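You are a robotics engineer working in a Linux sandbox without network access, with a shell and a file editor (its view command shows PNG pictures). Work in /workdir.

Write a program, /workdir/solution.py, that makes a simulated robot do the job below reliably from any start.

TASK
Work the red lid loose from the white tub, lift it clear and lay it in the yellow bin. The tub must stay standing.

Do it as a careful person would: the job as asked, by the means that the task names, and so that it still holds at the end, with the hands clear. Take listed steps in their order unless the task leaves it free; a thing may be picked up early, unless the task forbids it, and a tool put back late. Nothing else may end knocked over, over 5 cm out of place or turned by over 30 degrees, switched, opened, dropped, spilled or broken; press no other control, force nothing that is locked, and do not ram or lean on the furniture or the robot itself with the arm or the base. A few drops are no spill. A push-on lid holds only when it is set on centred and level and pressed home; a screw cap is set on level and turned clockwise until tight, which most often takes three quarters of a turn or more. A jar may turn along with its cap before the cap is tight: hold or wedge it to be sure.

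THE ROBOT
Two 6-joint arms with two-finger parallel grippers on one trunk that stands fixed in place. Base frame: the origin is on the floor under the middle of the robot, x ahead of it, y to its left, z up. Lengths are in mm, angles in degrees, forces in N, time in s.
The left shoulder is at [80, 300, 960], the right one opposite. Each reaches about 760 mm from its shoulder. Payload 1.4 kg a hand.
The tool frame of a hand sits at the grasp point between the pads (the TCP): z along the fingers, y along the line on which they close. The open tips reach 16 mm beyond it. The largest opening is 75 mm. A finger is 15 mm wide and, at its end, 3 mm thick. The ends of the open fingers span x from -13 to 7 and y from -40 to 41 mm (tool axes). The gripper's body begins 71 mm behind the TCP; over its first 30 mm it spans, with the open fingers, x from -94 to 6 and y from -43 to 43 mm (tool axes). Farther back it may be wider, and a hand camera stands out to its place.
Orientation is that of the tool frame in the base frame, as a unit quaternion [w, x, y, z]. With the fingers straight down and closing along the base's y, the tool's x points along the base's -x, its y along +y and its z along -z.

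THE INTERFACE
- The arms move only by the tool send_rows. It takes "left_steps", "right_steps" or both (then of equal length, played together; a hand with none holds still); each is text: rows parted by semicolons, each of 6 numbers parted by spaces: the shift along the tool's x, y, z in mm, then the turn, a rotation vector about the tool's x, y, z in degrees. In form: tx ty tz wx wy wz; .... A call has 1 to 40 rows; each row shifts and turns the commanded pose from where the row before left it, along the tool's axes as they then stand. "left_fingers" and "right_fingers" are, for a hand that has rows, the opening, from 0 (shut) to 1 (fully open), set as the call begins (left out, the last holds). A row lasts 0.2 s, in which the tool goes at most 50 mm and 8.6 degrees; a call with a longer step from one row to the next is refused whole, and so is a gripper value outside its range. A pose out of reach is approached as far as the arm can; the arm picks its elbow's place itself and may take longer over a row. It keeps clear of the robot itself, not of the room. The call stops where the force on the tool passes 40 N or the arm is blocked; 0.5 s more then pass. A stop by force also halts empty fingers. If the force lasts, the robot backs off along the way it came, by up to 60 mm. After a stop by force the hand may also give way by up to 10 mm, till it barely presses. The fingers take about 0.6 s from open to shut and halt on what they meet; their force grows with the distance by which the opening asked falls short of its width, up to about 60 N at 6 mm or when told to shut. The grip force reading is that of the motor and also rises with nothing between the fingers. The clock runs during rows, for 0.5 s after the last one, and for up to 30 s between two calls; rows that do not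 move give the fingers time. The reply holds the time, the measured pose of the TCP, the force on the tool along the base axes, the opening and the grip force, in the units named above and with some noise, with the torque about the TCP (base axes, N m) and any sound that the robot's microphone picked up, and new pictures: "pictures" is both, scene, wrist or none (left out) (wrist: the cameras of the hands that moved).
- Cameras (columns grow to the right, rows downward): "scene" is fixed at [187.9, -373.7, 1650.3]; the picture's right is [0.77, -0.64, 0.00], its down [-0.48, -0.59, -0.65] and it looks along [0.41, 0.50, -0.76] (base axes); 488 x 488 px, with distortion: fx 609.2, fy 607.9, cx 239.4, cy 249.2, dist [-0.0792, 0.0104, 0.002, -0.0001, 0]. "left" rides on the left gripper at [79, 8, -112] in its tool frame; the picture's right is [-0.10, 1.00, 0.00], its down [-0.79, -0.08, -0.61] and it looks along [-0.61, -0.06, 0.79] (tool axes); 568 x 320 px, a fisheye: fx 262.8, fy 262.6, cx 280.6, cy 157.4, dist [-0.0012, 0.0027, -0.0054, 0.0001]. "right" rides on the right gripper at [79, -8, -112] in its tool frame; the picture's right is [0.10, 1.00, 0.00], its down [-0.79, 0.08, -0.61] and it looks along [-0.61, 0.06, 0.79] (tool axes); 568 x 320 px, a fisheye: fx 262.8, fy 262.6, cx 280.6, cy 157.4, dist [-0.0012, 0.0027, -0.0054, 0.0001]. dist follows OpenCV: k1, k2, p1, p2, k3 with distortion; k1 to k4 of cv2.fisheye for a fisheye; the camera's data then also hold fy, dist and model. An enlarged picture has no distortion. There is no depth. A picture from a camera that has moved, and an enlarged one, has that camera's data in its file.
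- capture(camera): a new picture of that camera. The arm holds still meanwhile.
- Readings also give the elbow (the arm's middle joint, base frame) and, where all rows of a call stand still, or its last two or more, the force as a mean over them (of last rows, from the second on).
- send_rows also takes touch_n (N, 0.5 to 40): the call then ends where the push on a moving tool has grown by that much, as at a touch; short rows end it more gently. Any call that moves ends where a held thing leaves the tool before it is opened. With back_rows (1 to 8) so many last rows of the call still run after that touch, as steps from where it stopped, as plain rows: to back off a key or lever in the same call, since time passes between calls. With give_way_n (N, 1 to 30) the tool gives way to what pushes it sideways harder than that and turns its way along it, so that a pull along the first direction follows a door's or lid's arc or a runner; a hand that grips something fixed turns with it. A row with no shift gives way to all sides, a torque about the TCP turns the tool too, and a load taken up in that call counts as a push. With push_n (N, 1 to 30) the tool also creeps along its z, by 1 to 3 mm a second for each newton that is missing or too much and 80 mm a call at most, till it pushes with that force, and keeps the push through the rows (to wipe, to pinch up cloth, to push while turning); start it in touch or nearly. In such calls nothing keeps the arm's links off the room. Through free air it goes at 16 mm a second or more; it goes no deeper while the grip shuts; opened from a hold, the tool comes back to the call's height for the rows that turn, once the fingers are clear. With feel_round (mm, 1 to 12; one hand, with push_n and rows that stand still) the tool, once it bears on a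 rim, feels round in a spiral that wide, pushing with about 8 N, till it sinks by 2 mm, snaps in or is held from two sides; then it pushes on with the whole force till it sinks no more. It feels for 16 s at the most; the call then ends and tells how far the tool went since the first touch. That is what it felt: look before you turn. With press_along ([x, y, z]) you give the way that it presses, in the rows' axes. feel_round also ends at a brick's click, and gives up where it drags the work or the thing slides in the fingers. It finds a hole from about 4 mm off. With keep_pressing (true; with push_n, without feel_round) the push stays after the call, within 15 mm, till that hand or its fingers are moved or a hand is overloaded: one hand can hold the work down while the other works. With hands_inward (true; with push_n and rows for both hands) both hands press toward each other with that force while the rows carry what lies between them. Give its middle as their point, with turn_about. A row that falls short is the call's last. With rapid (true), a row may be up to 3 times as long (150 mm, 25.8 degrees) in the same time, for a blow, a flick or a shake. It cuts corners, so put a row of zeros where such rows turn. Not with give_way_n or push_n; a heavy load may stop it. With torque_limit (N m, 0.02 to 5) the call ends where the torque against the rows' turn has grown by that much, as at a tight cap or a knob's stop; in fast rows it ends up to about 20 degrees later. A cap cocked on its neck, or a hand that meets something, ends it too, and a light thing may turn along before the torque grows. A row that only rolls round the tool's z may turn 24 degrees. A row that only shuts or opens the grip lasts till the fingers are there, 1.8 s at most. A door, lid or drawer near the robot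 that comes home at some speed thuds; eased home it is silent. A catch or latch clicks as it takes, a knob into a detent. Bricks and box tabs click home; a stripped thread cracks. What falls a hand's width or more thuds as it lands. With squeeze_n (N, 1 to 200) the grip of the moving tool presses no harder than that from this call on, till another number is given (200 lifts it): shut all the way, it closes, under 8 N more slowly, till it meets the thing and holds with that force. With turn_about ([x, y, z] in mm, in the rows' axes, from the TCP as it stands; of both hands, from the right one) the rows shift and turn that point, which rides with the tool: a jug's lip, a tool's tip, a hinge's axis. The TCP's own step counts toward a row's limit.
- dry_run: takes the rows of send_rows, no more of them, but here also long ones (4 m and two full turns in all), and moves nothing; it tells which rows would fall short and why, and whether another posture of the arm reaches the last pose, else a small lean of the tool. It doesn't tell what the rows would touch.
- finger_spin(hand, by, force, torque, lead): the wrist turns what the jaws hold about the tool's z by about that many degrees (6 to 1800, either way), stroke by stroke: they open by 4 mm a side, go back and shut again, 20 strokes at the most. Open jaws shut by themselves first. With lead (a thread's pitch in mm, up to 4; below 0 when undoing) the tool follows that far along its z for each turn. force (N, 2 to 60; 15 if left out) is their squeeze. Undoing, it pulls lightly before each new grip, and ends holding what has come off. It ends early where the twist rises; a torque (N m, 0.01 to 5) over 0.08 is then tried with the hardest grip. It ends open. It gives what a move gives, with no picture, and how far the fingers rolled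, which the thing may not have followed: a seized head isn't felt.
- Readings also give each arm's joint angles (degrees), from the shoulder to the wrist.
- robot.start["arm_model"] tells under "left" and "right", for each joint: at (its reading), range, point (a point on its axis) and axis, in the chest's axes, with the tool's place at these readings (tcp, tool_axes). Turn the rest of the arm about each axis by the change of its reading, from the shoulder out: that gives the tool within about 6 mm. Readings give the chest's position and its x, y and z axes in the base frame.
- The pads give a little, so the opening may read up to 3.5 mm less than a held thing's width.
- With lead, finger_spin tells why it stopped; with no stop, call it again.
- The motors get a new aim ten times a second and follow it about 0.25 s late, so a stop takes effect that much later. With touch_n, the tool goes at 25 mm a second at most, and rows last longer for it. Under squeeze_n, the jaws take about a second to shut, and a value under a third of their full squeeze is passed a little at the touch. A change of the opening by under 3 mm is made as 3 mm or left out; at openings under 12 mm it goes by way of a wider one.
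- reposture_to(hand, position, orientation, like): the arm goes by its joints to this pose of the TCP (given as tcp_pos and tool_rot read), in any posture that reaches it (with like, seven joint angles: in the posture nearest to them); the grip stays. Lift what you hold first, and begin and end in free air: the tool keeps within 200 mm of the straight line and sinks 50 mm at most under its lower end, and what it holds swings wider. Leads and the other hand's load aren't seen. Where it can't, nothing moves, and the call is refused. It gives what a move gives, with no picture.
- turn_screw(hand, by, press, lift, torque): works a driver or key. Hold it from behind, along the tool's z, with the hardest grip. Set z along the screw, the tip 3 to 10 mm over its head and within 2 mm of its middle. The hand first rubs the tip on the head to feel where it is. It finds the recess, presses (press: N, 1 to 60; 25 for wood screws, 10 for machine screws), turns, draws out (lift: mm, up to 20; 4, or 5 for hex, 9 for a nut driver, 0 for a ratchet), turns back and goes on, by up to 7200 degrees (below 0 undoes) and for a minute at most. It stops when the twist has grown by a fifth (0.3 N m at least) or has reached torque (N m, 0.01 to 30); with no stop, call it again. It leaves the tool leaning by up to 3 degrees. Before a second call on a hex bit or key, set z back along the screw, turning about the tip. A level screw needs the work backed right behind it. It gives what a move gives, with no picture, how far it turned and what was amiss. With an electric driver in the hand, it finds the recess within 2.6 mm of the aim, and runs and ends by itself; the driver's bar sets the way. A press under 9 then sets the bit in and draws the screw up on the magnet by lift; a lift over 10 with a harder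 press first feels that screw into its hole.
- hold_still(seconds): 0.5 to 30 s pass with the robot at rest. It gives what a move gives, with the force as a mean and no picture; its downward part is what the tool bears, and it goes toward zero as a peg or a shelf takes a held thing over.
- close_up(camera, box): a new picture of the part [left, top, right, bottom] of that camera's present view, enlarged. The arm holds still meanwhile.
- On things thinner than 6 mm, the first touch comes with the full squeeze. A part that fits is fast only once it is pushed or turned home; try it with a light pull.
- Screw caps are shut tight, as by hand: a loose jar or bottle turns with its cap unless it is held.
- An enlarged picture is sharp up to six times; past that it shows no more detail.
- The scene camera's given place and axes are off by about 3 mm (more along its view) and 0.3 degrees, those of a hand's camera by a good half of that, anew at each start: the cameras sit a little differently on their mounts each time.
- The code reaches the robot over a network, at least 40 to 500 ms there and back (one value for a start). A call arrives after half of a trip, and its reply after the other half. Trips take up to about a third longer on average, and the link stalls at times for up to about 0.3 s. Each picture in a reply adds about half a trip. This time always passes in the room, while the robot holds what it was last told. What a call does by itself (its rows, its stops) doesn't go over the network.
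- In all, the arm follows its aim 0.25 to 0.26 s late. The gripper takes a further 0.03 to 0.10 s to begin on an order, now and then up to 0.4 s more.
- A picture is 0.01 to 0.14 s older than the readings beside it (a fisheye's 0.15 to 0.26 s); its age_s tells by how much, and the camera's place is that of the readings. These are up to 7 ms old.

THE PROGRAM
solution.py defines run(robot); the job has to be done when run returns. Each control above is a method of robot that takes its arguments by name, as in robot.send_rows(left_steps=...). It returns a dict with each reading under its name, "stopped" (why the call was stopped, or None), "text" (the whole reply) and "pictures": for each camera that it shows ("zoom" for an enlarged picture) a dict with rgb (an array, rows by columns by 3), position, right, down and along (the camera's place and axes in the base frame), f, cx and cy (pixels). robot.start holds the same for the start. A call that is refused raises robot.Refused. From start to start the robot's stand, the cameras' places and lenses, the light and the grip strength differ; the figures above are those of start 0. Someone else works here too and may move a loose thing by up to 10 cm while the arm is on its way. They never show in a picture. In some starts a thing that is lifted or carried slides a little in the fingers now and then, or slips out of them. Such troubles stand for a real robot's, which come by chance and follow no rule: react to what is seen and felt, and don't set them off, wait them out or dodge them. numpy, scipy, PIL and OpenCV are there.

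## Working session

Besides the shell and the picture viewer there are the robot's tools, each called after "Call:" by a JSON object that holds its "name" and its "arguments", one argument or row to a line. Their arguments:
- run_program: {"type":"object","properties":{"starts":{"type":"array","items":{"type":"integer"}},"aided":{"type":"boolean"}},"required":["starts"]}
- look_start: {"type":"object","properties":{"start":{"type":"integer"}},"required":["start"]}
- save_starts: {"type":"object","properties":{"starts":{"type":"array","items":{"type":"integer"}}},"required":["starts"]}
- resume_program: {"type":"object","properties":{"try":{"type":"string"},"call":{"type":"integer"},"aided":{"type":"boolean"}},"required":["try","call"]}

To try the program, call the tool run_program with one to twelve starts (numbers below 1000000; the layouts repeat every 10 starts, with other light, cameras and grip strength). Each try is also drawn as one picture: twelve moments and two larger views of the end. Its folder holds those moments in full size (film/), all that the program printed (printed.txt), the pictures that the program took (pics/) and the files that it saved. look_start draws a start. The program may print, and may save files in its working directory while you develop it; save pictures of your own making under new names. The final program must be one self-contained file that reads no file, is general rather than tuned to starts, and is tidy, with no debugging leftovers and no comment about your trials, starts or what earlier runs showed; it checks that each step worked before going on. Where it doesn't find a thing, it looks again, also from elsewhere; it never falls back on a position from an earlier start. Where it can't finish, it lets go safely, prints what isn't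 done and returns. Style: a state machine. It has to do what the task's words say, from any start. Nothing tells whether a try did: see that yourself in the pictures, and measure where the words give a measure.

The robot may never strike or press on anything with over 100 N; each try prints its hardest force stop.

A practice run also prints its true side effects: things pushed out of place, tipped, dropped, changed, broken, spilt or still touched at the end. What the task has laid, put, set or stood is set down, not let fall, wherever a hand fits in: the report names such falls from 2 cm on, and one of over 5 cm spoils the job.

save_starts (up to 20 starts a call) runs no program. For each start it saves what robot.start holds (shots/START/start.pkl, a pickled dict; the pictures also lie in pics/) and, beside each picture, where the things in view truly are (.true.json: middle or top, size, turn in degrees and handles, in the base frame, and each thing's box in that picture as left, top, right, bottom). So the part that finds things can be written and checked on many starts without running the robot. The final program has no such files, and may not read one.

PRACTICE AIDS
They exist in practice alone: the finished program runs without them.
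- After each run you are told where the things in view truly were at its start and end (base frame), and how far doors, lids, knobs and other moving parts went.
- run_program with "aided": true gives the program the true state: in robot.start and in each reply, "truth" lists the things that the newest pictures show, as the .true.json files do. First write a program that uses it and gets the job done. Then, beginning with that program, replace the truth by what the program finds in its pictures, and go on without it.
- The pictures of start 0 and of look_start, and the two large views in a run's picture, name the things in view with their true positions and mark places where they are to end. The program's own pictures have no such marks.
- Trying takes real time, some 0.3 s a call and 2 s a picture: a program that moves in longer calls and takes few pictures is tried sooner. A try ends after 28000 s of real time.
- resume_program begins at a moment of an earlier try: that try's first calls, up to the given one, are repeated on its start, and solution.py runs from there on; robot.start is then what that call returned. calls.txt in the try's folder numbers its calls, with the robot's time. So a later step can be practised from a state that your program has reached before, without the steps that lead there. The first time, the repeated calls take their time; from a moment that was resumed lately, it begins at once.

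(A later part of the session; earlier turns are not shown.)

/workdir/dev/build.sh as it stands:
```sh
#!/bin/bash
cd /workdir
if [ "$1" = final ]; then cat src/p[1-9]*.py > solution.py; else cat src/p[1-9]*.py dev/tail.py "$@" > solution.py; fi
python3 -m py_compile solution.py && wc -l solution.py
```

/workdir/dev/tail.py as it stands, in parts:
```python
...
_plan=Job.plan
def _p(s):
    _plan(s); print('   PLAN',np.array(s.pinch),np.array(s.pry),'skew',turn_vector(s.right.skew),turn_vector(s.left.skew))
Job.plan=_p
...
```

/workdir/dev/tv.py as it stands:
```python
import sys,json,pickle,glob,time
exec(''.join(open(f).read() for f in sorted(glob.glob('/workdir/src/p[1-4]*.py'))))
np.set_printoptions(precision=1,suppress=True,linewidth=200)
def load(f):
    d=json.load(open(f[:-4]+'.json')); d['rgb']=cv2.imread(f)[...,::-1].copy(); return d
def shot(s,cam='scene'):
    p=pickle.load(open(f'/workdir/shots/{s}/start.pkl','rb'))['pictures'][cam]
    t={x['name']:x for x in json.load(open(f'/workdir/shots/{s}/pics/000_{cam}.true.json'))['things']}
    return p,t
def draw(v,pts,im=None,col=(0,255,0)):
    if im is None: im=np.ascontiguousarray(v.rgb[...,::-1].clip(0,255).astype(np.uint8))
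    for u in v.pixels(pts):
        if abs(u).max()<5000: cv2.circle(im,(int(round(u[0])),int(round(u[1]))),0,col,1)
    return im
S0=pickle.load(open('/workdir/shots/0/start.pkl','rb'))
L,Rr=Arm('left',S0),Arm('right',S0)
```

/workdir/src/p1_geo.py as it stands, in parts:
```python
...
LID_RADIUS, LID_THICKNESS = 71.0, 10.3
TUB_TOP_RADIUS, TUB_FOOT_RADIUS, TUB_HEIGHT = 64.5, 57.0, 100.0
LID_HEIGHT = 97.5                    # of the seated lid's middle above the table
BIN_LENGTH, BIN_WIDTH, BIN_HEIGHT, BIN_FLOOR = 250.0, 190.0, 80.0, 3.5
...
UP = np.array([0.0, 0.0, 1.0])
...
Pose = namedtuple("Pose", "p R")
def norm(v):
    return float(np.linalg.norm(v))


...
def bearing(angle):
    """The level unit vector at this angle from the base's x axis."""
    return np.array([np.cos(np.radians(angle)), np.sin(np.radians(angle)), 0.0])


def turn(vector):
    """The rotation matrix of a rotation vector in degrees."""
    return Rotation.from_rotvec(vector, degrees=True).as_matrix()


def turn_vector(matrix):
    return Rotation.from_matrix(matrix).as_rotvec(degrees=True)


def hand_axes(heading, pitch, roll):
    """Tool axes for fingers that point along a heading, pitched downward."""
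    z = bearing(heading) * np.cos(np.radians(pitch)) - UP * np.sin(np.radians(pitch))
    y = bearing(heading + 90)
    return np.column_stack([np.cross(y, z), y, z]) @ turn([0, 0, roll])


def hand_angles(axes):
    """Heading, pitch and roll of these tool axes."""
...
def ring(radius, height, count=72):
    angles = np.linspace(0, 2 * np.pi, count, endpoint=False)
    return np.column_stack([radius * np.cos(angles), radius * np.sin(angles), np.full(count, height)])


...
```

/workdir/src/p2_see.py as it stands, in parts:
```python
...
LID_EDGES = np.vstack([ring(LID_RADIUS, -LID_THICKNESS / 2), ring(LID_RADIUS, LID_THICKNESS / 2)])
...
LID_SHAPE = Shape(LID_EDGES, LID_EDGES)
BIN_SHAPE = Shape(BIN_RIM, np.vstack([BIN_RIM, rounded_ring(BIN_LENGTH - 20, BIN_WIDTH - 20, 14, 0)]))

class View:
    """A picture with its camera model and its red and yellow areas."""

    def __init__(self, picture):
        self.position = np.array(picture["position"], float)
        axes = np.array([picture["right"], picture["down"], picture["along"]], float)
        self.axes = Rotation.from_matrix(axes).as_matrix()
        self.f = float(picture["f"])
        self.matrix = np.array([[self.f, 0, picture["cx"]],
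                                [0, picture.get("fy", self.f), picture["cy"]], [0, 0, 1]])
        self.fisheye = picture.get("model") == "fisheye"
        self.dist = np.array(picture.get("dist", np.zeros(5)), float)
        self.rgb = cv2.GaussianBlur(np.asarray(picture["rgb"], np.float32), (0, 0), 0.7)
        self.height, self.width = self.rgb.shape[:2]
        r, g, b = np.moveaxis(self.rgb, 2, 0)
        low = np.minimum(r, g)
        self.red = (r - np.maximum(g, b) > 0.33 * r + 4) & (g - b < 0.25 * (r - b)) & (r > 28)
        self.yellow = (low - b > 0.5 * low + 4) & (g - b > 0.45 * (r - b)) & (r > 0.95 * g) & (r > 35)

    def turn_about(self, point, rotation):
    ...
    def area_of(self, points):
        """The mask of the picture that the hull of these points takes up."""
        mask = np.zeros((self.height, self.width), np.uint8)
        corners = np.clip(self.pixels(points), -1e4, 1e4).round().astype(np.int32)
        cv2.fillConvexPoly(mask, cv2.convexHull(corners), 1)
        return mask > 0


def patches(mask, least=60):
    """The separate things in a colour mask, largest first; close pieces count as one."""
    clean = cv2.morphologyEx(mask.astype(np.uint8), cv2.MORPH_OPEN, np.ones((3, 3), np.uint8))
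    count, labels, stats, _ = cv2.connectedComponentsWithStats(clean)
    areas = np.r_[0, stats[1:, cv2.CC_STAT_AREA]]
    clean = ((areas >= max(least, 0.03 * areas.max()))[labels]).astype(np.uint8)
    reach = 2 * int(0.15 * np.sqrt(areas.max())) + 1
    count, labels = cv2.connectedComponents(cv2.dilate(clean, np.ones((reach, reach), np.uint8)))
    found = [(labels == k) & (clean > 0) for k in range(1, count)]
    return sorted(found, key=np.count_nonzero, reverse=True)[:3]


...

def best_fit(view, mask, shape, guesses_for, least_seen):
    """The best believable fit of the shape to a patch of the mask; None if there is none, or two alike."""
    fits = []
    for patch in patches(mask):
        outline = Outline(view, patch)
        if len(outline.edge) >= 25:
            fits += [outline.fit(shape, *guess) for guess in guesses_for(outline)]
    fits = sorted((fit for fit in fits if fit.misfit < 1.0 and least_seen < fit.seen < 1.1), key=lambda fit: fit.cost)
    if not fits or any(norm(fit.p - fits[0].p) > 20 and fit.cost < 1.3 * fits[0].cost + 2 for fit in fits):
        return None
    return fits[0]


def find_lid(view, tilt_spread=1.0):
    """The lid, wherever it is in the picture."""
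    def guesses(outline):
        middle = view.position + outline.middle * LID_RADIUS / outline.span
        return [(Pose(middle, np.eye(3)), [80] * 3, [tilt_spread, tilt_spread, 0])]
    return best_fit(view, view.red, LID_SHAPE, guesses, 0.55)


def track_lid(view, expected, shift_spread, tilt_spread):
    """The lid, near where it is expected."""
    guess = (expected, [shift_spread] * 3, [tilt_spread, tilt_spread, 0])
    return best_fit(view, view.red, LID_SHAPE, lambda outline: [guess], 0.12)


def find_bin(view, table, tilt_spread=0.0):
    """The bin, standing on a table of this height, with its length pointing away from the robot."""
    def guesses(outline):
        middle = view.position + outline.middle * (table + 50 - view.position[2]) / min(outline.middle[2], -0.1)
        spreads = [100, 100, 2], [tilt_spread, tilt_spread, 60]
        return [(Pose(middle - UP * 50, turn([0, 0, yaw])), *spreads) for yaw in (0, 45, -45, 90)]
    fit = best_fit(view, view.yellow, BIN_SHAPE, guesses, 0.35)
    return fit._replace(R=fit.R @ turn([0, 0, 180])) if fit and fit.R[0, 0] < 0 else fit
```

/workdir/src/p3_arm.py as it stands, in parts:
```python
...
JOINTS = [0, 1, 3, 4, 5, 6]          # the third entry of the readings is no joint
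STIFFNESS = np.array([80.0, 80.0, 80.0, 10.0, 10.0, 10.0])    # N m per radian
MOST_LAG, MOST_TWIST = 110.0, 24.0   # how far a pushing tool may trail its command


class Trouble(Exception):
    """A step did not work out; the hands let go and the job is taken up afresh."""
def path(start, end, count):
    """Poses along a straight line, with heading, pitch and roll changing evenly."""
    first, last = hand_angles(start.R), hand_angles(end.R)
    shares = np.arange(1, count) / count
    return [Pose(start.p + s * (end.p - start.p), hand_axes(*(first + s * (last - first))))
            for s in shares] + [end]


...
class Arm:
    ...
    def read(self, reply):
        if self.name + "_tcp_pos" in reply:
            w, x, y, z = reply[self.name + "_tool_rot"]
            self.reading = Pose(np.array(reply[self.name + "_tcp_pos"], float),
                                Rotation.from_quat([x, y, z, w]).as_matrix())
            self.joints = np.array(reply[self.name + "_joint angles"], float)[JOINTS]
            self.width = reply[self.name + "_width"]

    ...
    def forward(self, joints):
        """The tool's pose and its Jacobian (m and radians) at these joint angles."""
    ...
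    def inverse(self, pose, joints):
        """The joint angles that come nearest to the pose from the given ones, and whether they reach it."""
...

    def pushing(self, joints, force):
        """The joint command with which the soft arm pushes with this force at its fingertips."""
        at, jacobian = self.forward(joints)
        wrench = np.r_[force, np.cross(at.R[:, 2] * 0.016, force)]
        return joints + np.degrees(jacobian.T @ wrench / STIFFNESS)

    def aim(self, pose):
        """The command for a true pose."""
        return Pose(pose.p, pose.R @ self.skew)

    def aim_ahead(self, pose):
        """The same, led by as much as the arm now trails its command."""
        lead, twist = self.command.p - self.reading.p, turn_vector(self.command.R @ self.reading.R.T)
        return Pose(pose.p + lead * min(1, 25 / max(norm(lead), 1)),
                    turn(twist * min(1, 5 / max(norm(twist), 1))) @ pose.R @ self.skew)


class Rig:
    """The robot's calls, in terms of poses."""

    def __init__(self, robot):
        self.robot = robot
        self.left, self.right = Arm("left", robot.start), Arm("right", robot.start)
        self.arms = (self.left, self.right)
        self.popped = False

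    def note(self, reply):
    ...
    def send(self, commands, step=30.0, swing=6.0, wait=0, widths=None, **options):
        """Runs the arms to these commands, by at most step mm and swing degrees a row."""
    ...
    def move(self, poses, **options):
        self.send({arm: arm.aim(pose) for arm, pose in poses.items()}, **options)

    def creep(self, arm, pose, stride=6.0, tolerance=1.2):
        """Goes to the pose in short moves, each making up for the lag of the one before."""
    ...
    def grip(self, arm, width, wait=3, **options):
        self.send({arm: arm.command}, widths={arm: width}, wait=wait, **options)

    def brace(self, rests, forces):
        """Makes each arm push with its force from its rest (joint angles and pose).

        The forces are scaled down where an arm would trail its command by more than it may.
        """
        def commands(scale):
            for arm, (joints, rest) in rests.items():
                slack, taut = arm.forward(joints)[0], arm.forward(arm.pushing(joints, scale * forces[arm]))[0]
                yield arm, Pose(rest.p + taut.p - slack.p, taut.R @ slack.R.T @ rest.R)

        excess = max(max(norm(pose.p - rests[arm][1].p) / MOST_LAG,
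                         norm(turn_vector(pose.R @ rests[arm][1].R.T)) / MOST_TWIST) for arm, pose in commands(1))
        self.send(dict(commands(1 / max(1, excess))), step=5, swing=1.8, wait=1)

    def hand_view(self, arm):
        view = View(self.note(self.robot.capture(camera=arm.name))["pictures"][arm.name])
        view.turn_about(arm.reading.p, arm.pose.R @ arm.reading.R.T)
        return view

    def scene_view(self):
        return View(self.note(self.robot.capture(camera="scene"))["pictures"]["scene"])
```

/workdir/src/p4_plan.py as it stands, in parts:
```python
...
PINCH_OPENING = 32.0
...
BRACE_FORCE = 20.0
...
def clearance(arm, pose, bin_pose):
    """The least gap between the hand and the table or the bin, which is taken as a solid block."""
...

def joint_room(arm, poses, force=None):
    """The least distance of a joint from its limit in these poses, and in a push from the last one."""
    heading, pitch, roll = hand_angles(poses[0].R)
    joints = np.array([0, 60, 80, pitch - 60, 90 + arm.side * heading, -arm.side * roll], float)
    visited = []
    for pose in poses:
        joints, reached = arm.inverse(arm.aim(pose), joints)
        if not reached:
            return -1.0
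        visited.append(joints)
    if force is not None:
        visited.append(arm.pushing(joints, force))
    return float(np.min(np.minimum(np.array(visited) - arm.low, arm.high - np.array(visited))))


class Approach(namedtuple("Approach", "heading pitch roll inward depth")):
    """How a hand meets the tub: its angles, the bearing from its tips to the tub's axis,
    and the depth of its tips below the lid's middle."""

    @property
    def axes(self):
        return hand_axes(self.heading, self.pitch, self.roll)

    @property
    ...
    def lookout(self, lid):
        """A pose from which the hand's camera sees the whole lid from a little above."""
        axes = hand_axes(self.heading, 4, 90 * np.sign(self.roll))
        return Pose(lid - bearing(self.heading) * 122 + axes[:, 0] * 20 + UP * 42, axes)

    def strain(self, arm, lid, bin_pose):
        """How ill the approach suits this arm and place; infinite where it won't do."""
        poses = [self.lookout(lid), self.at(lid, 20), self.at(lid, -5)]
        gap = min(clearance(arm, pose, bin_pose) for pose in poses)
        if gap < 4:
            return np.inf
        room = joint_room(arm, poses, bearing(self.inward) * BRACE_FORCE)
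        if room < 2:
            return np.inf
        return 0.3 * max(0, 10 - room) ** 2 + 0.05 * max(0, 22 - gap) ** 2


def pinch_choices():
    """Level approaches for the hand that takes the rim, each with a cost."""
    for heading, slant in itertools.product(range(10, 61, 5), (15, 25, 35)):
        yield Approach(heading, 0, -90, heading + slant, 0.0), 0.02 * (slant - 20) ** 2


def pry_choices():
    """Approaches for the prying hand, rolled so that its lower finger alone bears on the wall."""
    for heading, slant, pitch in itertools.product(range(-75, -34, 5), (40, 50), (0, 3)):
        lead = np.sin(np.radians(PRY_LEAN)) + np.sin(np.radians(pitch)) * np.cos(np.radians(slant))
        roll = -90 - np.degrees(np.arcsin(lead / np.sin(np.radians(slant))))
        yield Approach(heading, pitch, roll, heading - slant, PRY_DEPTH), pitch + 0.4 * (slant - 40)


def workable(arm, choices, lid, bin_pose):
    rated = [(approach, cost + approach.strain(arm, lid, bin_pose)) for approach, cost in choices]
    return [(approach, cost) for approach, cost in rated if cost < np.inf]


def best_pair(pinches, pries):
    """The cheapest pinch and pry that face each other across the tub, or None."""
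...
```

View /workdir/view/v.png

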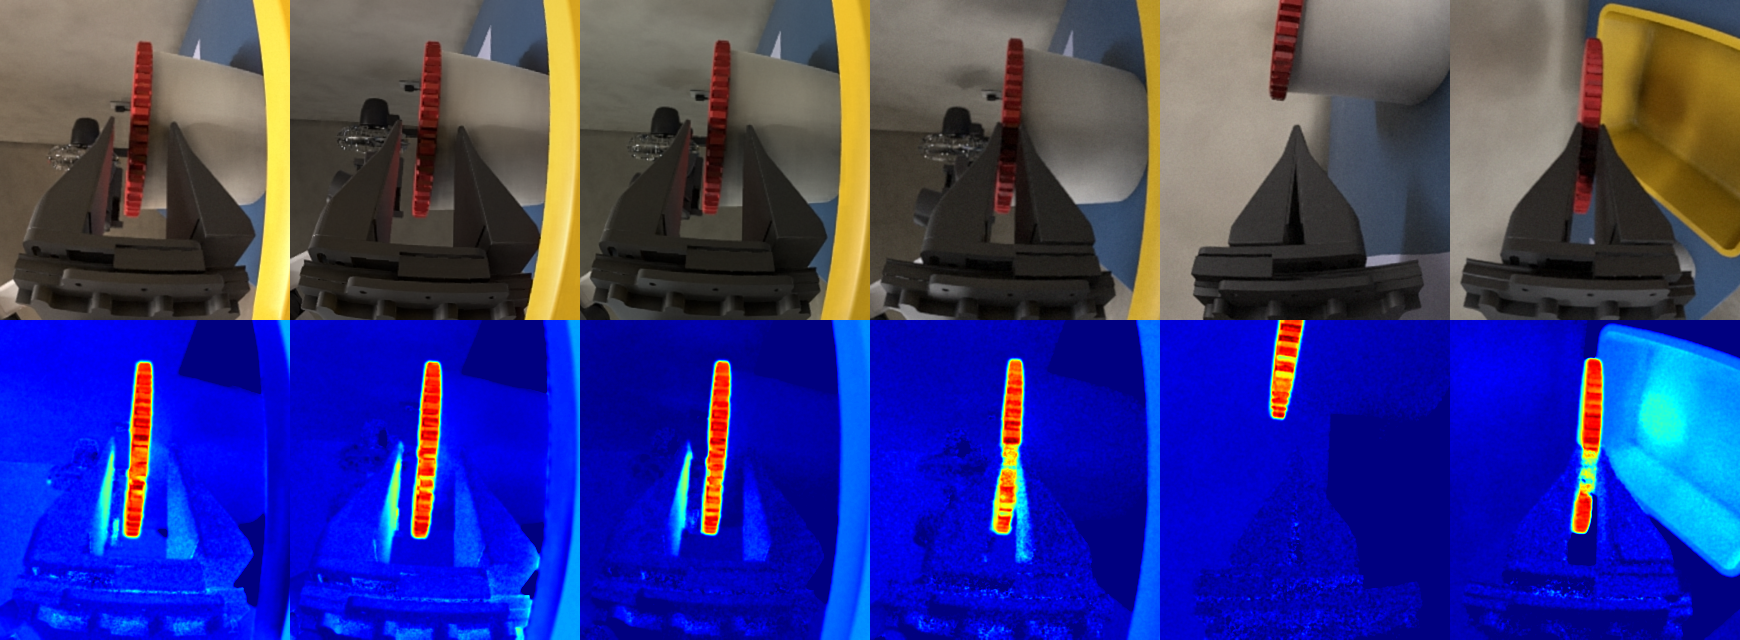

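```bash
cd /workdir; cat > dev/t9.py <<'E'
exec(open('/workdir/dev/tv.py').read())
fs=sorted(glob.glob('/workdir/runs/02[12]*/pics/*.png'))+sorted(glob.glob('/workdir/shots/*/pics/*.png'))
rows=[]
for f in fs:
    try: v=View(load(f))
    except Exception as e: continue
    r,g,b=np.moveaxis(v.rgb,2,0); red=(r-np.maximum(g,b))/(r+8)
    m=cv2.morphologyEx(v.red.astype(np.uint8),cv2.MORPH_OPEN,np.ones((3,3),np.uint8))
    n,l,st,_=cv2.connectedComponentsWithStats(m)
    for k in range(1,n):
        if st[k,4]>=40: rows.append((np.percentile(red[l==k],85),st[k,4],f[9:]))
rows.sort()
print(len(rows)); print(np.histogram([r[0] for r in rows],np.arange(.3,.9,.04)))
for r in rows[:45]: print('%.2f'%r[0],r[1],r[2])
E
python3 dev/t9.py
```

```text
396
(array([  0,   1,  11,   6,   2,   0,   1,  16,  86, 170,  99,   4,   0,   0,   0]), array([0.3, 0.3, 0.4, 0.4, 0.5, 0.5, 0.5, 0.6, 0.6, 0.7, 0.7, 0.7, 0.8, 0.8, 0.9, 0.9]))
0.37 115 runs/022_start8/pics/018_right.png
0.38 42 runs/022_start2/pics/013_right.png
0.38 41 runs/021_start7/pics/012_right.png
0.39 51 runs/021_start2/pics/013_right.png
0.39 78 runs/022_start2/pics/013_right.png
0.40 57 runs/021_start12/pics/019_right.png
0.40 239 runs/021_start9/pics/020_right.png
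0.40 280 runs/021_start3/pics/020_right.png
0.40 270 runs/021_start10/pics/020_right.png
0.40 298 runs/021_start3/pics/024_right.png
0.41 222 runs/021_start13/pics/019_right.png
0.42 221 runs/021_start7/pics/024_right.png
0.42 229 runs/021_start7/pics/019_right.png
0.42 43 runs/022_start5/pics/024_right.png
0.43 376 runs/021_start4/pics/025_right.png
0.43 43 runs/021_start4/pics/002_scene.png
0.44 413 runs/021_start4/pics/020_right.png
0.45 290 runs/021_start6/pics/020_right.png
0.48 392 runs/022_start2/pics/025_right.png
0.49 401 runs/021_start2/pics/019_right.png
0.57 2200 shots/34/pics/000_left.png
0.60 65 runs/022_start2/pics/025_right.png
0.60 1959 shots/32/pics/000_left.png
0.60 56 runs/021_start6/pics/020_right.png
0.61 1656 shots/26/pics/000_left.png
0.61 118 runs/022_start2/pics/025_right.png
0.61 2411 shots/20/pics/000_left.png
0.61 2518 runs/021_start7/pics/000_left.png
0.61 2518 shots/7/pics/000_left.png
0.61 42 runs/021_start9/pics/022_right.png
0.61 908 shots/39/pics/000_left.png
0.61 2453 shots/30/pics/000_left.png
0.61 1965 shots/22/pics/000_left.png
0.62 3408 shots/28/pics/000_left.png
0.62 1768 shots/16/pics/000_left.png
0.62 1919 runs/021_start12/pics/000_left.png
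0.62 1919 shots/12/pics/000_left.png
0.62 1637 runs/021_start13/pics/000_left.png
0.62 1637 shots/13/pics/000_left.png
0.62 1006 shots/19/pics/000_left.png
0.62 909 shots/29/pics/000_left.png
0.62 2473 runs/021_start4/pics/000_left.png
0.62 2473 shots/4/pics/000_left.png
0.62 2326 runs/021_start10/pics/000_left.png
0.62 2326 shots/10/pics/000_left.png
```

```bash
cd /workdir; cp -r src src_v1; python3 - <<'E'
import re
p='src/p2_see.py'; s=open(p).read()
s=s.replace('''        self.red = (r - np.maximum(g, b) > 0.33 * r + 4) & (g - b < 0.25 * (r - b)) & (r > 28)
        self.yellow = (low - b > 0.5 * low + 4) & (g - b > 0.45 * (r - b)) & (r > 0.95 * g) & (r > 35)
''','''        excess = r - np.maximum(g, b)
        self.red = vivid_parts((excess > 0.33 * r + 4) & (g - b < 0.25 * (r - b)) & (r > 28), excess / (r + 8))
        self.yellow = (low - b > 0.5 * low + 4) & (g - b > 0.45 * (r - b)) & (r > 0.95 * g) & (r > 35)
''')
s=s.replace('''class View:
''','''def despeckle(mask):
    return cv2.morphologyEx(mask.astype(np.uint8), cv2.MORPH_OPEN, np.ones((3, 3), np.uint8))


def vivid_parts(mask, strength):
    """The mask without its paler pieces, which are reflections."""
    count, labels, stats, _ = cv2.connectedComponentsWithStats(despeckle(mask))
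    levels = np.array([np.percentile(strength[labels == k], 85) if k and stats[k, cv2.CC_STAT_AREA] >= 40 else 0
                       for k in range(count)])
    return (levels > max(0.45, 0.8 * levels.max()))[labels]


class View:
''')
s=s.replace('''    clean = cv2.morphologyEx(mask.astype(np.uint8), cv2.MORPH_OPEN, np.ones((3, 3), np.uint8))
    count, labels, stats, _ = cv2.connectedComponentsWithStats(clean)
''','''    count, labels, stats, _ = cv2.connectedComponentsWithStats(despeckle(mask))
''')
s=s.replace('''def best_fit(view, mask, shape, guesses_for, least_seen):
    """The best believable fit of the shape to a patch of the mask; None if there is none, or two alike."""
    fits = []
    for patch in patches(mask):
''','''def best_fit(view, candidates, shape, guesses_for, least_seen):
    """The best believable fit of the shape to one of the patches; None if there is none, or two alike."""
    fits = []
    for patch in filter(np.any, candidates):
''')
s=s.replace("best_fit(view, view.red, LID_SHAPE, guesses, 0.55)","best_fit(view, patches(view.red), LID_SHAPE, guesses, 0.55)")
s=s.replace("best_fit(view, view.yellow, BIN_SHAPE","best_fit(view, patches(view.yellow), BIN_SHAPE")
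s=s.replace('''    return best_fit(view, view.red, LID_SHAPE, lambda outline: [guess], 0.12)
''','''    around = view.area_of(expected.p + LID_EDGES * [1.4, 1.4, 6] @ expected.R.T)
    return best_fit(view, [view.red & around], LID_SHAPE, lambda outline: [guess], 0.12)
''')
open(p,'w').write(s)

p='src/p3_arm.py'; s=open(p).read()
s=s.replace('''MOST_LAG, MOST_TWIST = 110.0, 24.0   # how far a pushing tool may trail its command
''','''MOST_LAG = np.array([9.0, 9.0, 9.0, 16.0, 16.0, 16.0])        # of a pushing joint behind its command
# The least by which its command must lead a joint to turn it forward, or back, against friction.
LEAD_FORWARD = np.array([0.15, 0.65, 0.3, 0.3, 0.15, 0.2])
LEAD_BACK = np.array([-0.25, -0.8, -0.5, -0.7, -0.3, -0.25])
''')
s=s.replace('''    def pushing(self, joints, force):
        """The joint command with which the soft arm pushes with this force at its fingertips."""
        at, jacobian = self.forward(joints)
        wrench = np.r_[force, np.cross(at.R[:, 2] * 0.016, force)]
        return joints + np.degrees(jacobian.T @ wrench / STIFFNESS)
''','''    def flex(self, joints, force):
        """By how much the command must lead the soft joints to push with this force at the fingertips."""
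        at, jacobian = self.forward(joints)
        wrench = np.r_[force, np.cross(at.R[:, 2] * 0.016, force)]
        return np.degrees(jacobian.T @ wrench / STIFFNESS)
''')
a=s.index('    def aim_ahead'); b=s.index('class Rig')
s=s[:a]+'''    def aim_ahead(self, pose):
        """The same, led by as much as each joint is going to trail its command."""
        jacobian = self.forward(self.joints)[1]

        def turns_to(goal):
            gap = np.r_[(goal.p - self.reading.p) / 1000, np.radians(turn_vector(goal.R @ self.reading.R.T))]
            return np.degrees(np.linalg.lstsq(jacobian, gap, rcond=5e-3)[0])

        goal = self.aim(pose)
        lead, way = np.clip(turns_to(self.command), -3, 3), turns_to(goal)
        needed = np.where(way > 0, np.maximum(lead, LEAD_FORWARD), np.minimum(lead, LEAD_BACK))
        ahead = jacobian @ np.radians(lead + (needed - lead) * np.minimum(1, np.abs(way) / 0.12))
        return Pose(goal.p + 1000 * ahead[:3], turn(np.degrees(ahead[3:])) @ goal.R)


'''+s[b:]
a=s.index('        The forces are scaled down where'); b=s.index('    def hand_view')
s=s[:a]+'''        The forces are scaled down where a joint would trail its command by more than it may.
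        """
        flexes = {arm: arm.flex(rests[arm][0], force) for arm, force in forces.items()}
        excess = max(1, *(np.max(np.abs(flex) / MOST_LAG) for flex in flexes.values()))
        commands = {}
        for arm, (joints, rest) in rests.items():
            slack, taut = arm.forward(joints)[0], arm.forward(joints + flexes[arm] / excess)[0]
            commands[arm] = Pose(rest.p + taut.p - slack.p, taut.R @ slack.R.T @ rest.R)
        self.send(commands, step=5, swing=1.8, wait=1)

'''+s[b:]
open(p,'w').write(s)

p='src/p4_plan.py'; s=open(p).read()
a=s.index('def joint_room'); b=s.index('class Approach')
s=s[:a]+'''def postures(arm, poses):
    """The joint angles for these poses, one after the other; None if one is out of reach."""
    heading, pitch, roll = hand_angles(poses[0].R)
    joints = np.array([0, 60, 80, pitch - 60, 90 + arm.side * heading, -arm.side * roll], float)
    visited = []
    for pose in poses:
        joints, reached = arm.inverse(arm.aim(pose), joints)
        if not reached:
            return None
        visited.append(joints)
    return np.array(visited)


'''+s[b:]
a=s.index('        if gap < 4:'); b=s.index('def pinch_choices')
s=s[:a]+'''        joints = postures(arm, poses) if gap >= 4 else None
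        if joints is None:
            return np.inf
        bend = joints[:, ELBOW].min()
        joints = np.vstack([joints, joints[-1] + arm.flex(joints[-1], bearing(self.inward) * BRACE_FORCE)])
        room = np.min(np.minimum(joints - arm.low, arm.high - joints))
        if room < 2 or bend < 30:
            return np.inf
        return 0.3 * max(0, 10 - room) ** 2 + 0.05 * max(0, 22 - gap) ** 2 + 0.02 * max(0, 70 - bend) ** 2


'''+s[b:]
open(p,'w').write(s)
p='src/p3_arm.py'; s=open(p).read()
s=s.replace('''STIFFNESS = np''','''ELBOW = 2                            # among these; it reads 0 when straight
STIFFNESS = np''')
open(p,'w').write(s)
E
cat > dev/t5.py <<'E'
exec(open('/workdir/dev/tv.py').read())
for T,Bo in [((540,100),None),((570,100),None),((600,100),None),((650,100),None),((600,200),(640,-170)),((650,150),None),((650,50),None),((670,40),None),((700,100),(640,-170)),((750,100),(690,-170)),((720,-20),(690,-220)),((600,60),(640,-170)),((600,30),(640,-170)),((600,0),(640,-170)),((650,-20),(690,-220)),((650,250),(690,-120)),((600,100),(560,-120)),((600,100),(640,-70))]:
    lid=np.array([*T,897.5]); B=Pose(np.array([*(Bo or (T[0]+40,T[1]-270)),800.]),np.eye(3)); t0=time.time()
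    a=workable(Rr,pinch_choices(),lid,B); b=workable(L,pry_choices(),lid,B); P=best_pair(a,b)
    print(T,Bo,len(a),len(b),None if P is None else (np.array(P[0])[[0,3]],np.array(P[1])[:4],'gap %.0f'%min(clearance(Rr,P[0].at(lid,g),B) for g in (20,-5)),'elb %.0f %.0f'%tuple(postures(A,[p.lookout(lid),p.at(lid,0)])[1,2] for A,p in zip((Rr,L),P))),'%.1fs'%(time.time()-t0))
E
python3 dev/t5.py; python3 -c "
exec(open('/workdir/dev/tv.py').read())
print(L.low,L.high,Rr.low,Rr.high)"
```

```text
(540, 100) None 24 22 (array([25., 60.]), array([ -60. ,    0. , -103.1, -110. ]), 'gap 22', 'elb 118 102') 0.3s
(570, 100) None 27 27 (array([50., 75.]), array([ -65. ,    0. , -105.7, -105. ]), 'gap 10', 'elb 116 88') 0.2s
(600, 100) None 27 30 (array([50., 75.]), array([ -65. ,    0. , -105.7, -105. ]), 'gap 10', 'elb 109 76') 0.2s
(650, 100) None 27 28 (array([50., 75.]), array([ -55. ,    0. , -103.1, -105. ]), 'gap 10', 'elb 95 69') 0.2s
(600, 200) (640, -170) 33 22 (array([60., 85.]), array([ -50. ,    0. , -105.7,  -90. ]), 'gap 31', 'elb 86 94') 0.2s
(650, 150) None 27 26 (array([50., 75.]), array([ -50. ,    0. , -103.1, -100. ]), 'gap 10', 'elb 86 75') 0.2s
(650, 50) None 27 28 (array([50., 75.]), array([ -55. ,    0. , -103.1, -105. ]), 'gap 10', 'elb 102 69') 0.2s
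(670, 40) None 27 25 (array([50., 75.]), array([ -50. ,    0. , -103.1, -100. ]), 'gap 10', 'elb 97 69') 0.2s
(700, 100) (640, -170) 19 18 (array([35., 70.]), array([ -45. ,    0. , -103.1,  -95. ]), 'gap 5', 'elb 80 64') 0.2s
(750, 100) (690, -170) 19 10 (array([35., 70.]), array([ -40. ,    0. , -103.1,  -90. ]), 'gap 5', 'elb 60 46') 0.3s
(720, -20) (690, -220) 9 15 (array([15., 50.]), array([ -50. ,    3. , -105.7, -100. ]), 'gap 8', 'elb 93 33') 0.2s
(600, 60) (640, -170) 21 34 (array([25., 60.]), array([ -65. ,    0. , -103.1, -115. ]), 'gap 20', 'elb 114 73') 0.2s
(600, 30) (640, -170) 15 36 (array([20., 55.]), array([ -65. ,    0. , -103.1, -115. ]), 'gap 19', 'elb 117 72') 0.2s
(600, 0) (640, -170) 7 36 (array([10., 45.]), array([ -70. ,    0. , -103.1, -120. ]), 'gap 21', 'elb 118 61') 0.2s
(650, -20) (690, -220) 15 28 (array([20., 55.]), array([ -60. ,    0. , -103.1, -110. ]), 'gap 19', 'elb 113 55') 0.2s
(650, 250) (690, -120) 24 18 (array([55., 80.]), array([ -45. ,    0. , -103.1,  -95. ]), 'gap 32', 'elb 57 74') 0.3s
(600, 100) (560, -120) 11 30 (array([20., 55.]), array([ -65. ,    0. , -103.1, -115. ]), 'gap 10', 'elb 104 72') 0.2s
(600, 100) (640, -70) 9 30 (array([15., 50.]), array([ -65. ,    0. , -103.1, -115. ]), 'gap 11', 'elb 100 72') 0.1s
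[-148.  -88.    2.  -88.    2. -118.] [173. 118. 175.  88. 178. 118.] [-148.  -88.    2.  -88.    2. -118.] [173. 118. 175.  88. 178. 118.]
```

```bash
cd /workdir; cat >> src/p2_see.py <<'E'


def has_moved(view, mask, shape, pose):
    """Whether a thing's colour now shows beside the place where it was."""
    points = pose.p + shape.whole @ pose.R.T
    place = cv2.dilate(view.area_of(points).astype(np.uint8), np.ones((5, 5), np.uint8)) > 0
    around = view.area_of(points[:, None] + ring(110, 0, 8))
    return np.count_nonzero(despeckle(mask & around & ~place)) > 0.04 * np.count_nonzero(place)
E
cat > src/p5_job.py <<'E'

# ----------------------------------------------------------------- the job

LAY_PITCH, LAST_PITCH = 36.0, 65.0   # of the fingers, as the lid's far edge lands and as its near edge does
LAY_REACH = 92.0                     # from the bin's middle to where the far edge lands
MOST_TROUBLES = 10
# Hand positions (x, distance to the side, z) and pitches from which to look over the table.
VIEWPOINTS = ((330, 180, 1040, 60), (400, 300, 970, 90), (400, 380, 1040, 60), (420, 170, 1150, 20))
LID_IN_HAND = turn([90, 0, 0])       # the pinched lid's axes in the right hand's


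def shade(view, area):
    """The colours of an area, without their brightness."""
    colours = view.rgb[area]
    return colours / (colours.sum(axis=1, keepdims=True) + 1)


def lies_in(bin_pose, lid):
    x, y, z = (lid - bin_pose.p) @ bin_pose.R
    return abs(x) < BIN_LENGTH / 2 - 55 and abs(y) < BIN_WIDTH / 2 - 55 and z < BIN_HEIGHT / 2


class Job:
    """The states of the job; each one returns the next, or None when there is no more to do."""

    def __init__(self, robot):
        self.rig = Rig(robot)
        self.left, self.right = self.rig.arms
        self.table = None            # its height
        self.lid = None              # its middle
        self.bin = None
        self.offsets = {}            # of each arm's own reckoning from these places
        self.pinch = self.pry = None
        self.ways_out = {}           # the poses by which each hand gets back to free air
        self.foot = None             # the left hand's pose, and the place and colour of the tub's foot from there
        self.held = None             # the lid's middle in the right hand's axes
        self.lifted_from = None
        self.pries = 0
        self.troubles = []
        self.undone = "the lid is not in the bin"

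    # -- looking

    def park(self, viewpoint):
        x, y, z, pitch = viewpoint
        self.rig.move({arm: Pose(np.array([x, arm.side * y, z], float),
                                 hand_axes(-arm.side * min(30, 90 - pitch), pitch, 0)) for arm in self.rig.arms})

    def sight_lid(self, arm):
        """Finds the level lid with a hand's camera, and learns from it how that hand truly leans."""
        fit = find_lid(self.rig.hand_view(arm), 4)
        if fit is None:
            raise Trouble(f"the {arm.name} camera does not see the lid")
        hand = arm.pose
        arm.skew = hand.R.T @ fit.R @ arm.reading.R
        return hand.p + fit.R.T @ (fit.p - hand.p)

    def follow_lid(self, arm, expected, spread):
        fit = track_lid(self.rig.hand_view(arm), Pose(expected, np.eye(3)), spread, 0.7)
        if fit is None or norm(fit.p - expected) > 10 + 2 * spread:
            raise Trouble("the lid is not where it was")
        return fit.p

    def foot_colours(self, lid):
        """The colours that the left camera sees at the foot of a tub that stands under this place."""
        view = self.rig.hand_view(self.left)
        toward = view.position - lid
        facing = np.degrees(np.arctan2(toward[1], toward[0]))
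        points = [lid + bearing(facing + angle) * TUB_FOOT_RADIUS + UP * (height - LID_HEIGHT)
                  for angle in (-25, 0, 25) for height in (10, 24)]
        return shade(view, view.area_of(np.array(points)))

    def tub_stands(self):
        place, colour = self.foot
        return np.mean(np.linalg.norm(self.foot_colours(place) - colour, axis=1) < 0.04) > 0.5

    def has_lid(self):
        return self.held is not None and 6 < self.right.width < 13.5

    def check_hold(self, view):
        """Makes sure that the lid is in the fingers, and notes how it sits there now."""
        if not self.has_lid():
            raise Trouble("the lid is not in the fingers")
        hand = self.right.pose
        fit = track_lid(view, Pose(hand.p + hand.R @ self.held, hand.R @ LID_IN_HAND), 8, 1.5)
        if fit:
            self.held = hand.R.T @ (fit.p - hand.p)

    # -- states

    def survey(self):
        for viewpoint in VIEWPOINTS:
            self.park(viewpoint)
            for arm in (None,) + self.rig.arms * (viewpoint == VIEWPOINTS[-1]):
                view = self.rig.hand_view(arm) if arm else self.rig.scene_view()
                lid = find_lid(view, 4 if arm else 1)
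                if lid is None:
                    continue
                self.table = self.table or lid.p[2] - LID_HEIGHT
                self.lid, self.bin = lid.p, find_bin(view, self.table)
                if self.bin is None:
                    continue
                if lies_in(self.bin, self.lid):
                    self.undone = None
                    return None
                if self.lid[2] < self.table + LID_HEIGHT / 2:
                    raise Trouble("the lid has fallen")
                return self.stage
        raise Trouble("the lid or the bin is not to be seen")

    def plan(self):
        def options(arm, choices):
            offset = self.offsets.get(arm, 0)
            return workable(arm, choices, self.lid + offset, Pose(self.bin.p + offset, self.bin.R))

        pair = best_pair(options(self.right, pinch_choices()), options(self.left, pry_choices()))
        if pair is None:
            raise Trouble("the hands cannot get at the tub from both sides")
        self.pinch, self.pry = pair
        return {arm: approach.lookout(self.lid + self.offsets.get(arm, 0))
                for arm, approach in ((self.right, self.pinch), (self.left, self.pry))}

    def stage(self):
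        rig = self.rig
        self.offsets = {}
        lookouts = self.plan()
        above = {arm: Pose(pose.p + [-30, arm.side * 20, 50], hand_axes(*hand_angles(pose.R) * [0.7, 7, 0.9]))
                 for arm, pose in lookouts.items()}
        rig.move(above, widths={self.right: PINCH_OPENING, self.left: 0})
        self.ways_out = {arm: [pose] for arm, pose in above.items()}
        rig.move(lookouts, step=20, wait=1)
        view = rig.scene_view()
        if (has_moved(view, view.red, LID_SHAPE, Pose(self.lid, np.eye(3)))
                or has_moved(view, view.yellow, BIN_SHAPE, self.bin)):
            raise Trouble("the tub or the bin has been moved")
        self.offsets = {arm: self.sight_lid(arm) - self.lid for arm in rig.arms}
        if max(map(norm, self.offsets.values())) > 55:
            raise Trouble("the tub has been moved")
        rig.move(self.plan(), step=15, wait=1)
        return self.take_rim

    def take_rim(self):
        rig, arm = self.rig, self.right
        lid = self.sight_lid(arm)
        if norm(lid - self.lid - self.offsets[arm]) > 20:
            raise Trouble("the tub has been moved")
        self.ways_out[arm][:-1] = [self.pinch.lookout(lid)]
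        rig.creep(arm, self.pinch.at(lid, 20), stride=30, tolerance=3)
        lid = self.follow_lid(arm, lid, 5)
        self.ways_out[arm].insert(0, self.pinch.at(lid, 20))
        rig.creep(arm, self.pinch.at(lid, -4))
        lid = self.follow_lid(arm, lid + bearing(self.pinch.inward) * 4, 5)
        rig.grip(arm, 0, wait=5, squeeze_n=200)
        self.held = arm.pose.R.T @ (lid - arm.pose.p)
        self.check_hold(rig.hand_view(arm))
        return self.pry_loose

    def pry_loose(self):
        rig, left, right = self.rig, self.left, self.right
        lid = self.sight_lid(left)
        self.foot = lid, np.median(self.foot_colours(lid), axis=0)
        lookout = self.pry.lookout(lid)
        self.ways_out[left][:-1] = [lookout]
        rig.creep(left, path(lookout, self.pry.at(lid, 22), 2)[0], stride=30, tolerance=5)
        lid = self.follow_lid(left, lid, 6)
        rig.creep(left, self.pry.at(lid, 22), stride=25, tolerance=3)
        lid = self.follow_lid(left, lid, 3)
        self.ways_out[left].insert(0, self.pry.at(lid, 22))
        rig.creep(left, self.pry.at(lid, 0))
        rests = {arm: (arm.joints, arm.reading) for arm in rig.arms}
        across = bearing((self.pinch.inward + self.pry.inward + 180) / 2)
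        rig.popped = False
        for force in (5, BRACE_FORCE):
            rig.brace(rests, {left: force * (0.12 * UP - across), right: force * (across - 0.15 * UP)})
        width = 4
        while width < 34 and not rig.popped:
            width += 4.5
            rig.grip(left, width, wait=1)
        if rig.popped:
            rig.grip(left, width + 5, wait=1)
        rig.send({left: rests[left][1], right: Pose(rests[right][1].p + UP * 6 * rig.popped, rests[right][1].R)},
                 step=5, swing=1.8)
        rig.move({left: self.ways_out[left].pop(0)}, step=8)
        rig.move({left: self.ways_out[left].pop(0)}, step=15, wait=1, widths={left: 0})
        self.pries += 1
        if not rig.popped:
            raise Trouble("the lid has not come loose")
        return self.lift

    def lift(self):
        rig, arm = self.rig, self.right
        if not self.has_lid():
            raise Trouble("the lid is not in the fingers")
        start = arm.pose
        self.lifted_from = start
        rig.creep(arm, Pose(start.p + UP * 40, start.R), stride=14, tolerance=4)
        if not self.tub_stands():
            rig.creep(arm, start, stride=14)
            self.lifted_from = None
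            raise Trouble("the tub comes up with the lid")
        return self.carry

    def laying(self, height):
        """The hand's pose in which the held lid's far edge is this high over the bin's floor."""
        along = self.bin.R[:, 0]
        axes = hand_axes(np.degrees(np.arctan2(along[1], along[0])), LAY_PITCH, -90)
        edge = self.bin.p + along * LAY_REACH + UP * (BIN_FLOOR + height)
        return Pose(edge - axes @ (self.held + [0, LID_THICKNESS / 2, LID_RADIUS]), axes)

    def carry(self):
        rig, arm = self.rig, self.right
        self.bin = Pose(self.bin.p + self.offsets[arm], self.bin.R)
        start = arm.pose
        rig.move({arm: Pose(start.p + UP * 25, start.R)}, step=15)
        rig.move({arm: self.laying(105)}, step=20, swing=4, wait=1)
        self.ways_out[arm] = []
        return self.lay

    def lay(self):
        rig, arm = self.rig, self.right
        view = rig.hand_view(arm)
        self.check_hold(view)
        seen = find_bin(view, self.bin.p[2], 1.0)
        if seen is None:
            raise Trouble("the bin is not under the hand")
        self.bin = Pose(seen.p, turn([0, 0, turn_vector(seen.R)[2]]))
        self.ways_out[arm] = [self.laying(105)]
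        rig.creep(arm, self.laying(40), stride=25, tolerance=3)
        self.check_hold(rig.hand_view(arm))
        rig.creep(arm, self.laying(-2), stride=12, tolerance=2)
        down = self.laying(0)
        along, heading = self.bin.R[:, 0], hand_angles(down.R)[0]
        chord = self.held[2] + LID_RADIUS - 10
        far_edge = down.p + down.R @ [0, LID_THICKNESS / 2, chord + 10]
        self.held = self.lifted_from = None
        for share in (0.2, 0.4, 0.6, 0.8, 1.0):
            tilt = np.radians(LAY_PITCH + share * (8 - LAY_PITCH))
            axes = hand_axes(heading, LAY_PITCH + share * (LAST_PITCH - LAY_PITCH), -90)
            width, depth = 14 + share * 30, 8 + 20 * share * (1.3 - share) + 4 * share
            near_edge = far_edge + (chord - 8 * share) * (UP * np.sin(tilt) - along * np.cos(tilt))
            pose = Pose(near_edge - axes @ [0, width / 2, 16 - depth], axes)
            rig.send({arm: arm.aim_ahead(pose)}, step=4, swing=1.5, widths={arm: width})
        pose = Pose(pose.p - along * 12, pose.R)
        rig.creep(arm, pose, tolerance=4)
        rig.move({arm: Pose(pose.p - pose.R[:, 2] * 30, pose.R)}, step=5)
        rig.move({arm: Pose(pose.p - pose.R[:, 2] * 50 + UP * 90, pose.R)}, step=20, wait=1)
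        self.ways_out[arm] = []
        return self.inspect

    def inspect(self):
        view = self.rig.hand_view(self.right)
        lid = find_lid(view, 3)
        if lid is None or not lies_in(self.bin, lid.p):
            raise Trouble("the lid does not lie in the bin")
        self.undone = None if self.tub_stands() else "the tub does not stand where it stood"
        self.clear_hands()
        return None

    def clear_hands(self):
        rig = self.rig
        for arm in rig.arms:
            arm.command = arm.reading
        rig.send({arm: arm.command for arm in rig.arms}, wait=2)
        if self.has_lid():
            rig.grip(self.right, PINCH_OPENING)
        self.held = self.lifted_from = None
        for arm in rig.arms:
            way = self.ways_out.get(arm, [])
            while way:
                rig.move({arm: way.pop(0)}, step=12)

    def recover(self):
        if len(self.troubles) < MOST_TROUBLES and self.lifted_from and self.has_lid():
            return self.lay
        self.clear_hands()
        return self.survey if len(self.troubles) < MOST_TROUBLES else None


def run(robot):
    job = Job(robot)
    state = job.survey
    while state:
        try:
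            state = state()
        except (Trouble, robot.Refused) as trouble:
            job.troubles.append(str(trouble))
            print("Trouble:", trouble)
            state = job.recover if len(job.troubles) < MOST_TROUBLES + 3 else None
    print(f"Not done: {job.undone}." if job.undone else "Done.")
E
cat > dev/q.py <<'E'
QUIET=()
MOST_TROUBLES=2
_run2=run
def run(robot):
    _run2(robot)
    print(' '*3000+'\n'+'; '.join(JOB.troubles),'|',JOB.undone)
E
python3 - <<'E'
p='/workdir/dev/tail.py'; s=open(p).read()
s=s.replace("""    _plan(s); print('   PLAN',np.array(s.pinch),np.array(s.pry),'skew',turn_vector(s.right.skew),turn_vector(s.left.skew))""","""    r=_plan(s); print('   PLAN',np.array(s.pinch),np.array(s.pry),'skew',turn_vector(s.right.skew),turn_vector(s.left.skew),'off',list(s.offsets.values())); return r""")
open(p,'w').write(s)
E
dev/build.sh dev/q.py
```

```text
934 solution.py
```

Call:
{"name": "run_program", "arguments": {
  "starts": [2,3],
  "aided": true
}}

```text
start 2: the program ran to its end; ended at 137 s after 110 calls; force stops 0; side effects: none; picture: runs/023_start2/film.png
truly, at the start (base frame, mm): stock tub middle [650.0, 50.0, 850.0], turned 90.0 degrees; dispatch bin middle [690.0, -220.0, 840.0], turned 90.0 degrees; cut lining piece middle [709.0, 361.0, 800.0], its own corners [[855.0, 214.0, 800.0], [836.0, 514.0, 800.0], [573.0, 504.0, 800.0], [591.0, 204.0, 800.0]], 100% lying open; stock tub lid middle [650.0, 50.0, 898.0], turned 90.0 degrees; top thread cupboard drawer middle [671.0, 300.0, 630.0], slid to 0.0 (shut 0.0, open 308.0)
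truly, at the end (base frame, mm): stock tub middle [648.0, 66.0, 850.0], turned 90.0 degrees; stock tub lid middle [648.0, 66.0, 898.0], turned 90.0 degrees; dispatch bin middle [690.0, -220.0, 840.0], turned 90.0 degrees; cut lining piece middle [709.0, 361.0, 800.0], its own corners [[855.0, 214.0, 800.0], [836.0, 514.0, 800.0], [573.0, 504.0, 800.0], [591.0, 204.0, 800.0]], 100% lying open; top thread cupboard drawer middle [671.0, 300.0, 630.0], slid to 0.0 (shut 0.0, open 308.0)
truly, parts that move: top thread cupboard drawer slides from 0 (shut) to 308 (open) mm: 0 at the start, 0 to 0 on the way, 0 at the end
                                                                                                                                                                                                                                                                                                                                                                                                                                                                                                                                                                                                                                                                                                                                                                                                                                                                                                                                                                                                                                                                                                                                                                                                                                                                                                                                                                                                                                                                                                                                                                                                                                                                                                                                                                                                                                           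                                                                                                                                                                                                                                                                                                                                                                                                                                                                                                                                                                                                                                                                     
the lid has not come loose; the lid has not come loose | the lid is not in the bin

start 3: the program ran to its end; ended at 163 s after 115 calls; force stops 0; side effects: none; picture: runs/023_start3/film.png
truly, at the start (base frame, mm): stock tub middle [650.0, 100.0, 850.0], turned 90.0 degrees; stock tub lid middle [650.0, 100.0, 898.0], turned 90.0 degrees; dispatch bin middle [690.0, -170.0, 840.0], turned 90.0 degrees; cut lining piece middle [709.0, 411.0, 800.0], its own corners [[855.0, 264.0, 800.0], [836.0, 564.0, 800.0], [573.0, 554.0, 800.0], [591.0, 254.0, 800.0]], 100% lying open; top thread cupboard drawer middle [671.0, 350.0, 630.0], slid to 0.0 (shut 0.0, open 308.0); impulse sealer cord middle [748.0, -552.0, 895.0]
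truly, at the end (base frame, mm): stock tub middle [650.0, 105.0, 850.0], turned 90.0 degrees; stock tub lid middle [650.0, 105.0, 898.0], turned 90.0 degrees; dispatch bin middle [690.0, -170.0, 840.0], turned 90.0 degrees; cut lining piece middle [709.0, 411.0, 800.0], its own corners [[855.0, 264.0, 800.0], [836.0, 564.0, 800.0], [573.0, 554.0, 800.0], [591.0, 254.0, 800.0]], 100% lying open; top thread cupboard drawer middle [671.0, 350.0, 630.0], slid to 0.0 (shut 0.0, open 308.0)
truly, parts that move: top thread cupboard drawer slides from 0 (shut) to 308 (open) mm: 0 at the start, 0 to 0 on the way, 0 at the end
                                                                                                                                                                                                                                                                                                                                                                                                                                                                                                                                                                                                                                                                                                                                                                                                                                                                                                                                                                                                                                                                                                                                                                                                                                                                                                                                                                                                                                                                                                                                                                                                                                                                                                                                                                                                                                         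                                                                                                                                                                                                                                                                                                                                                                                                                                                                                                                                                                                                                                                                       
the lid has not come loose; the lid has not come loose | the lid is not in the bin
```

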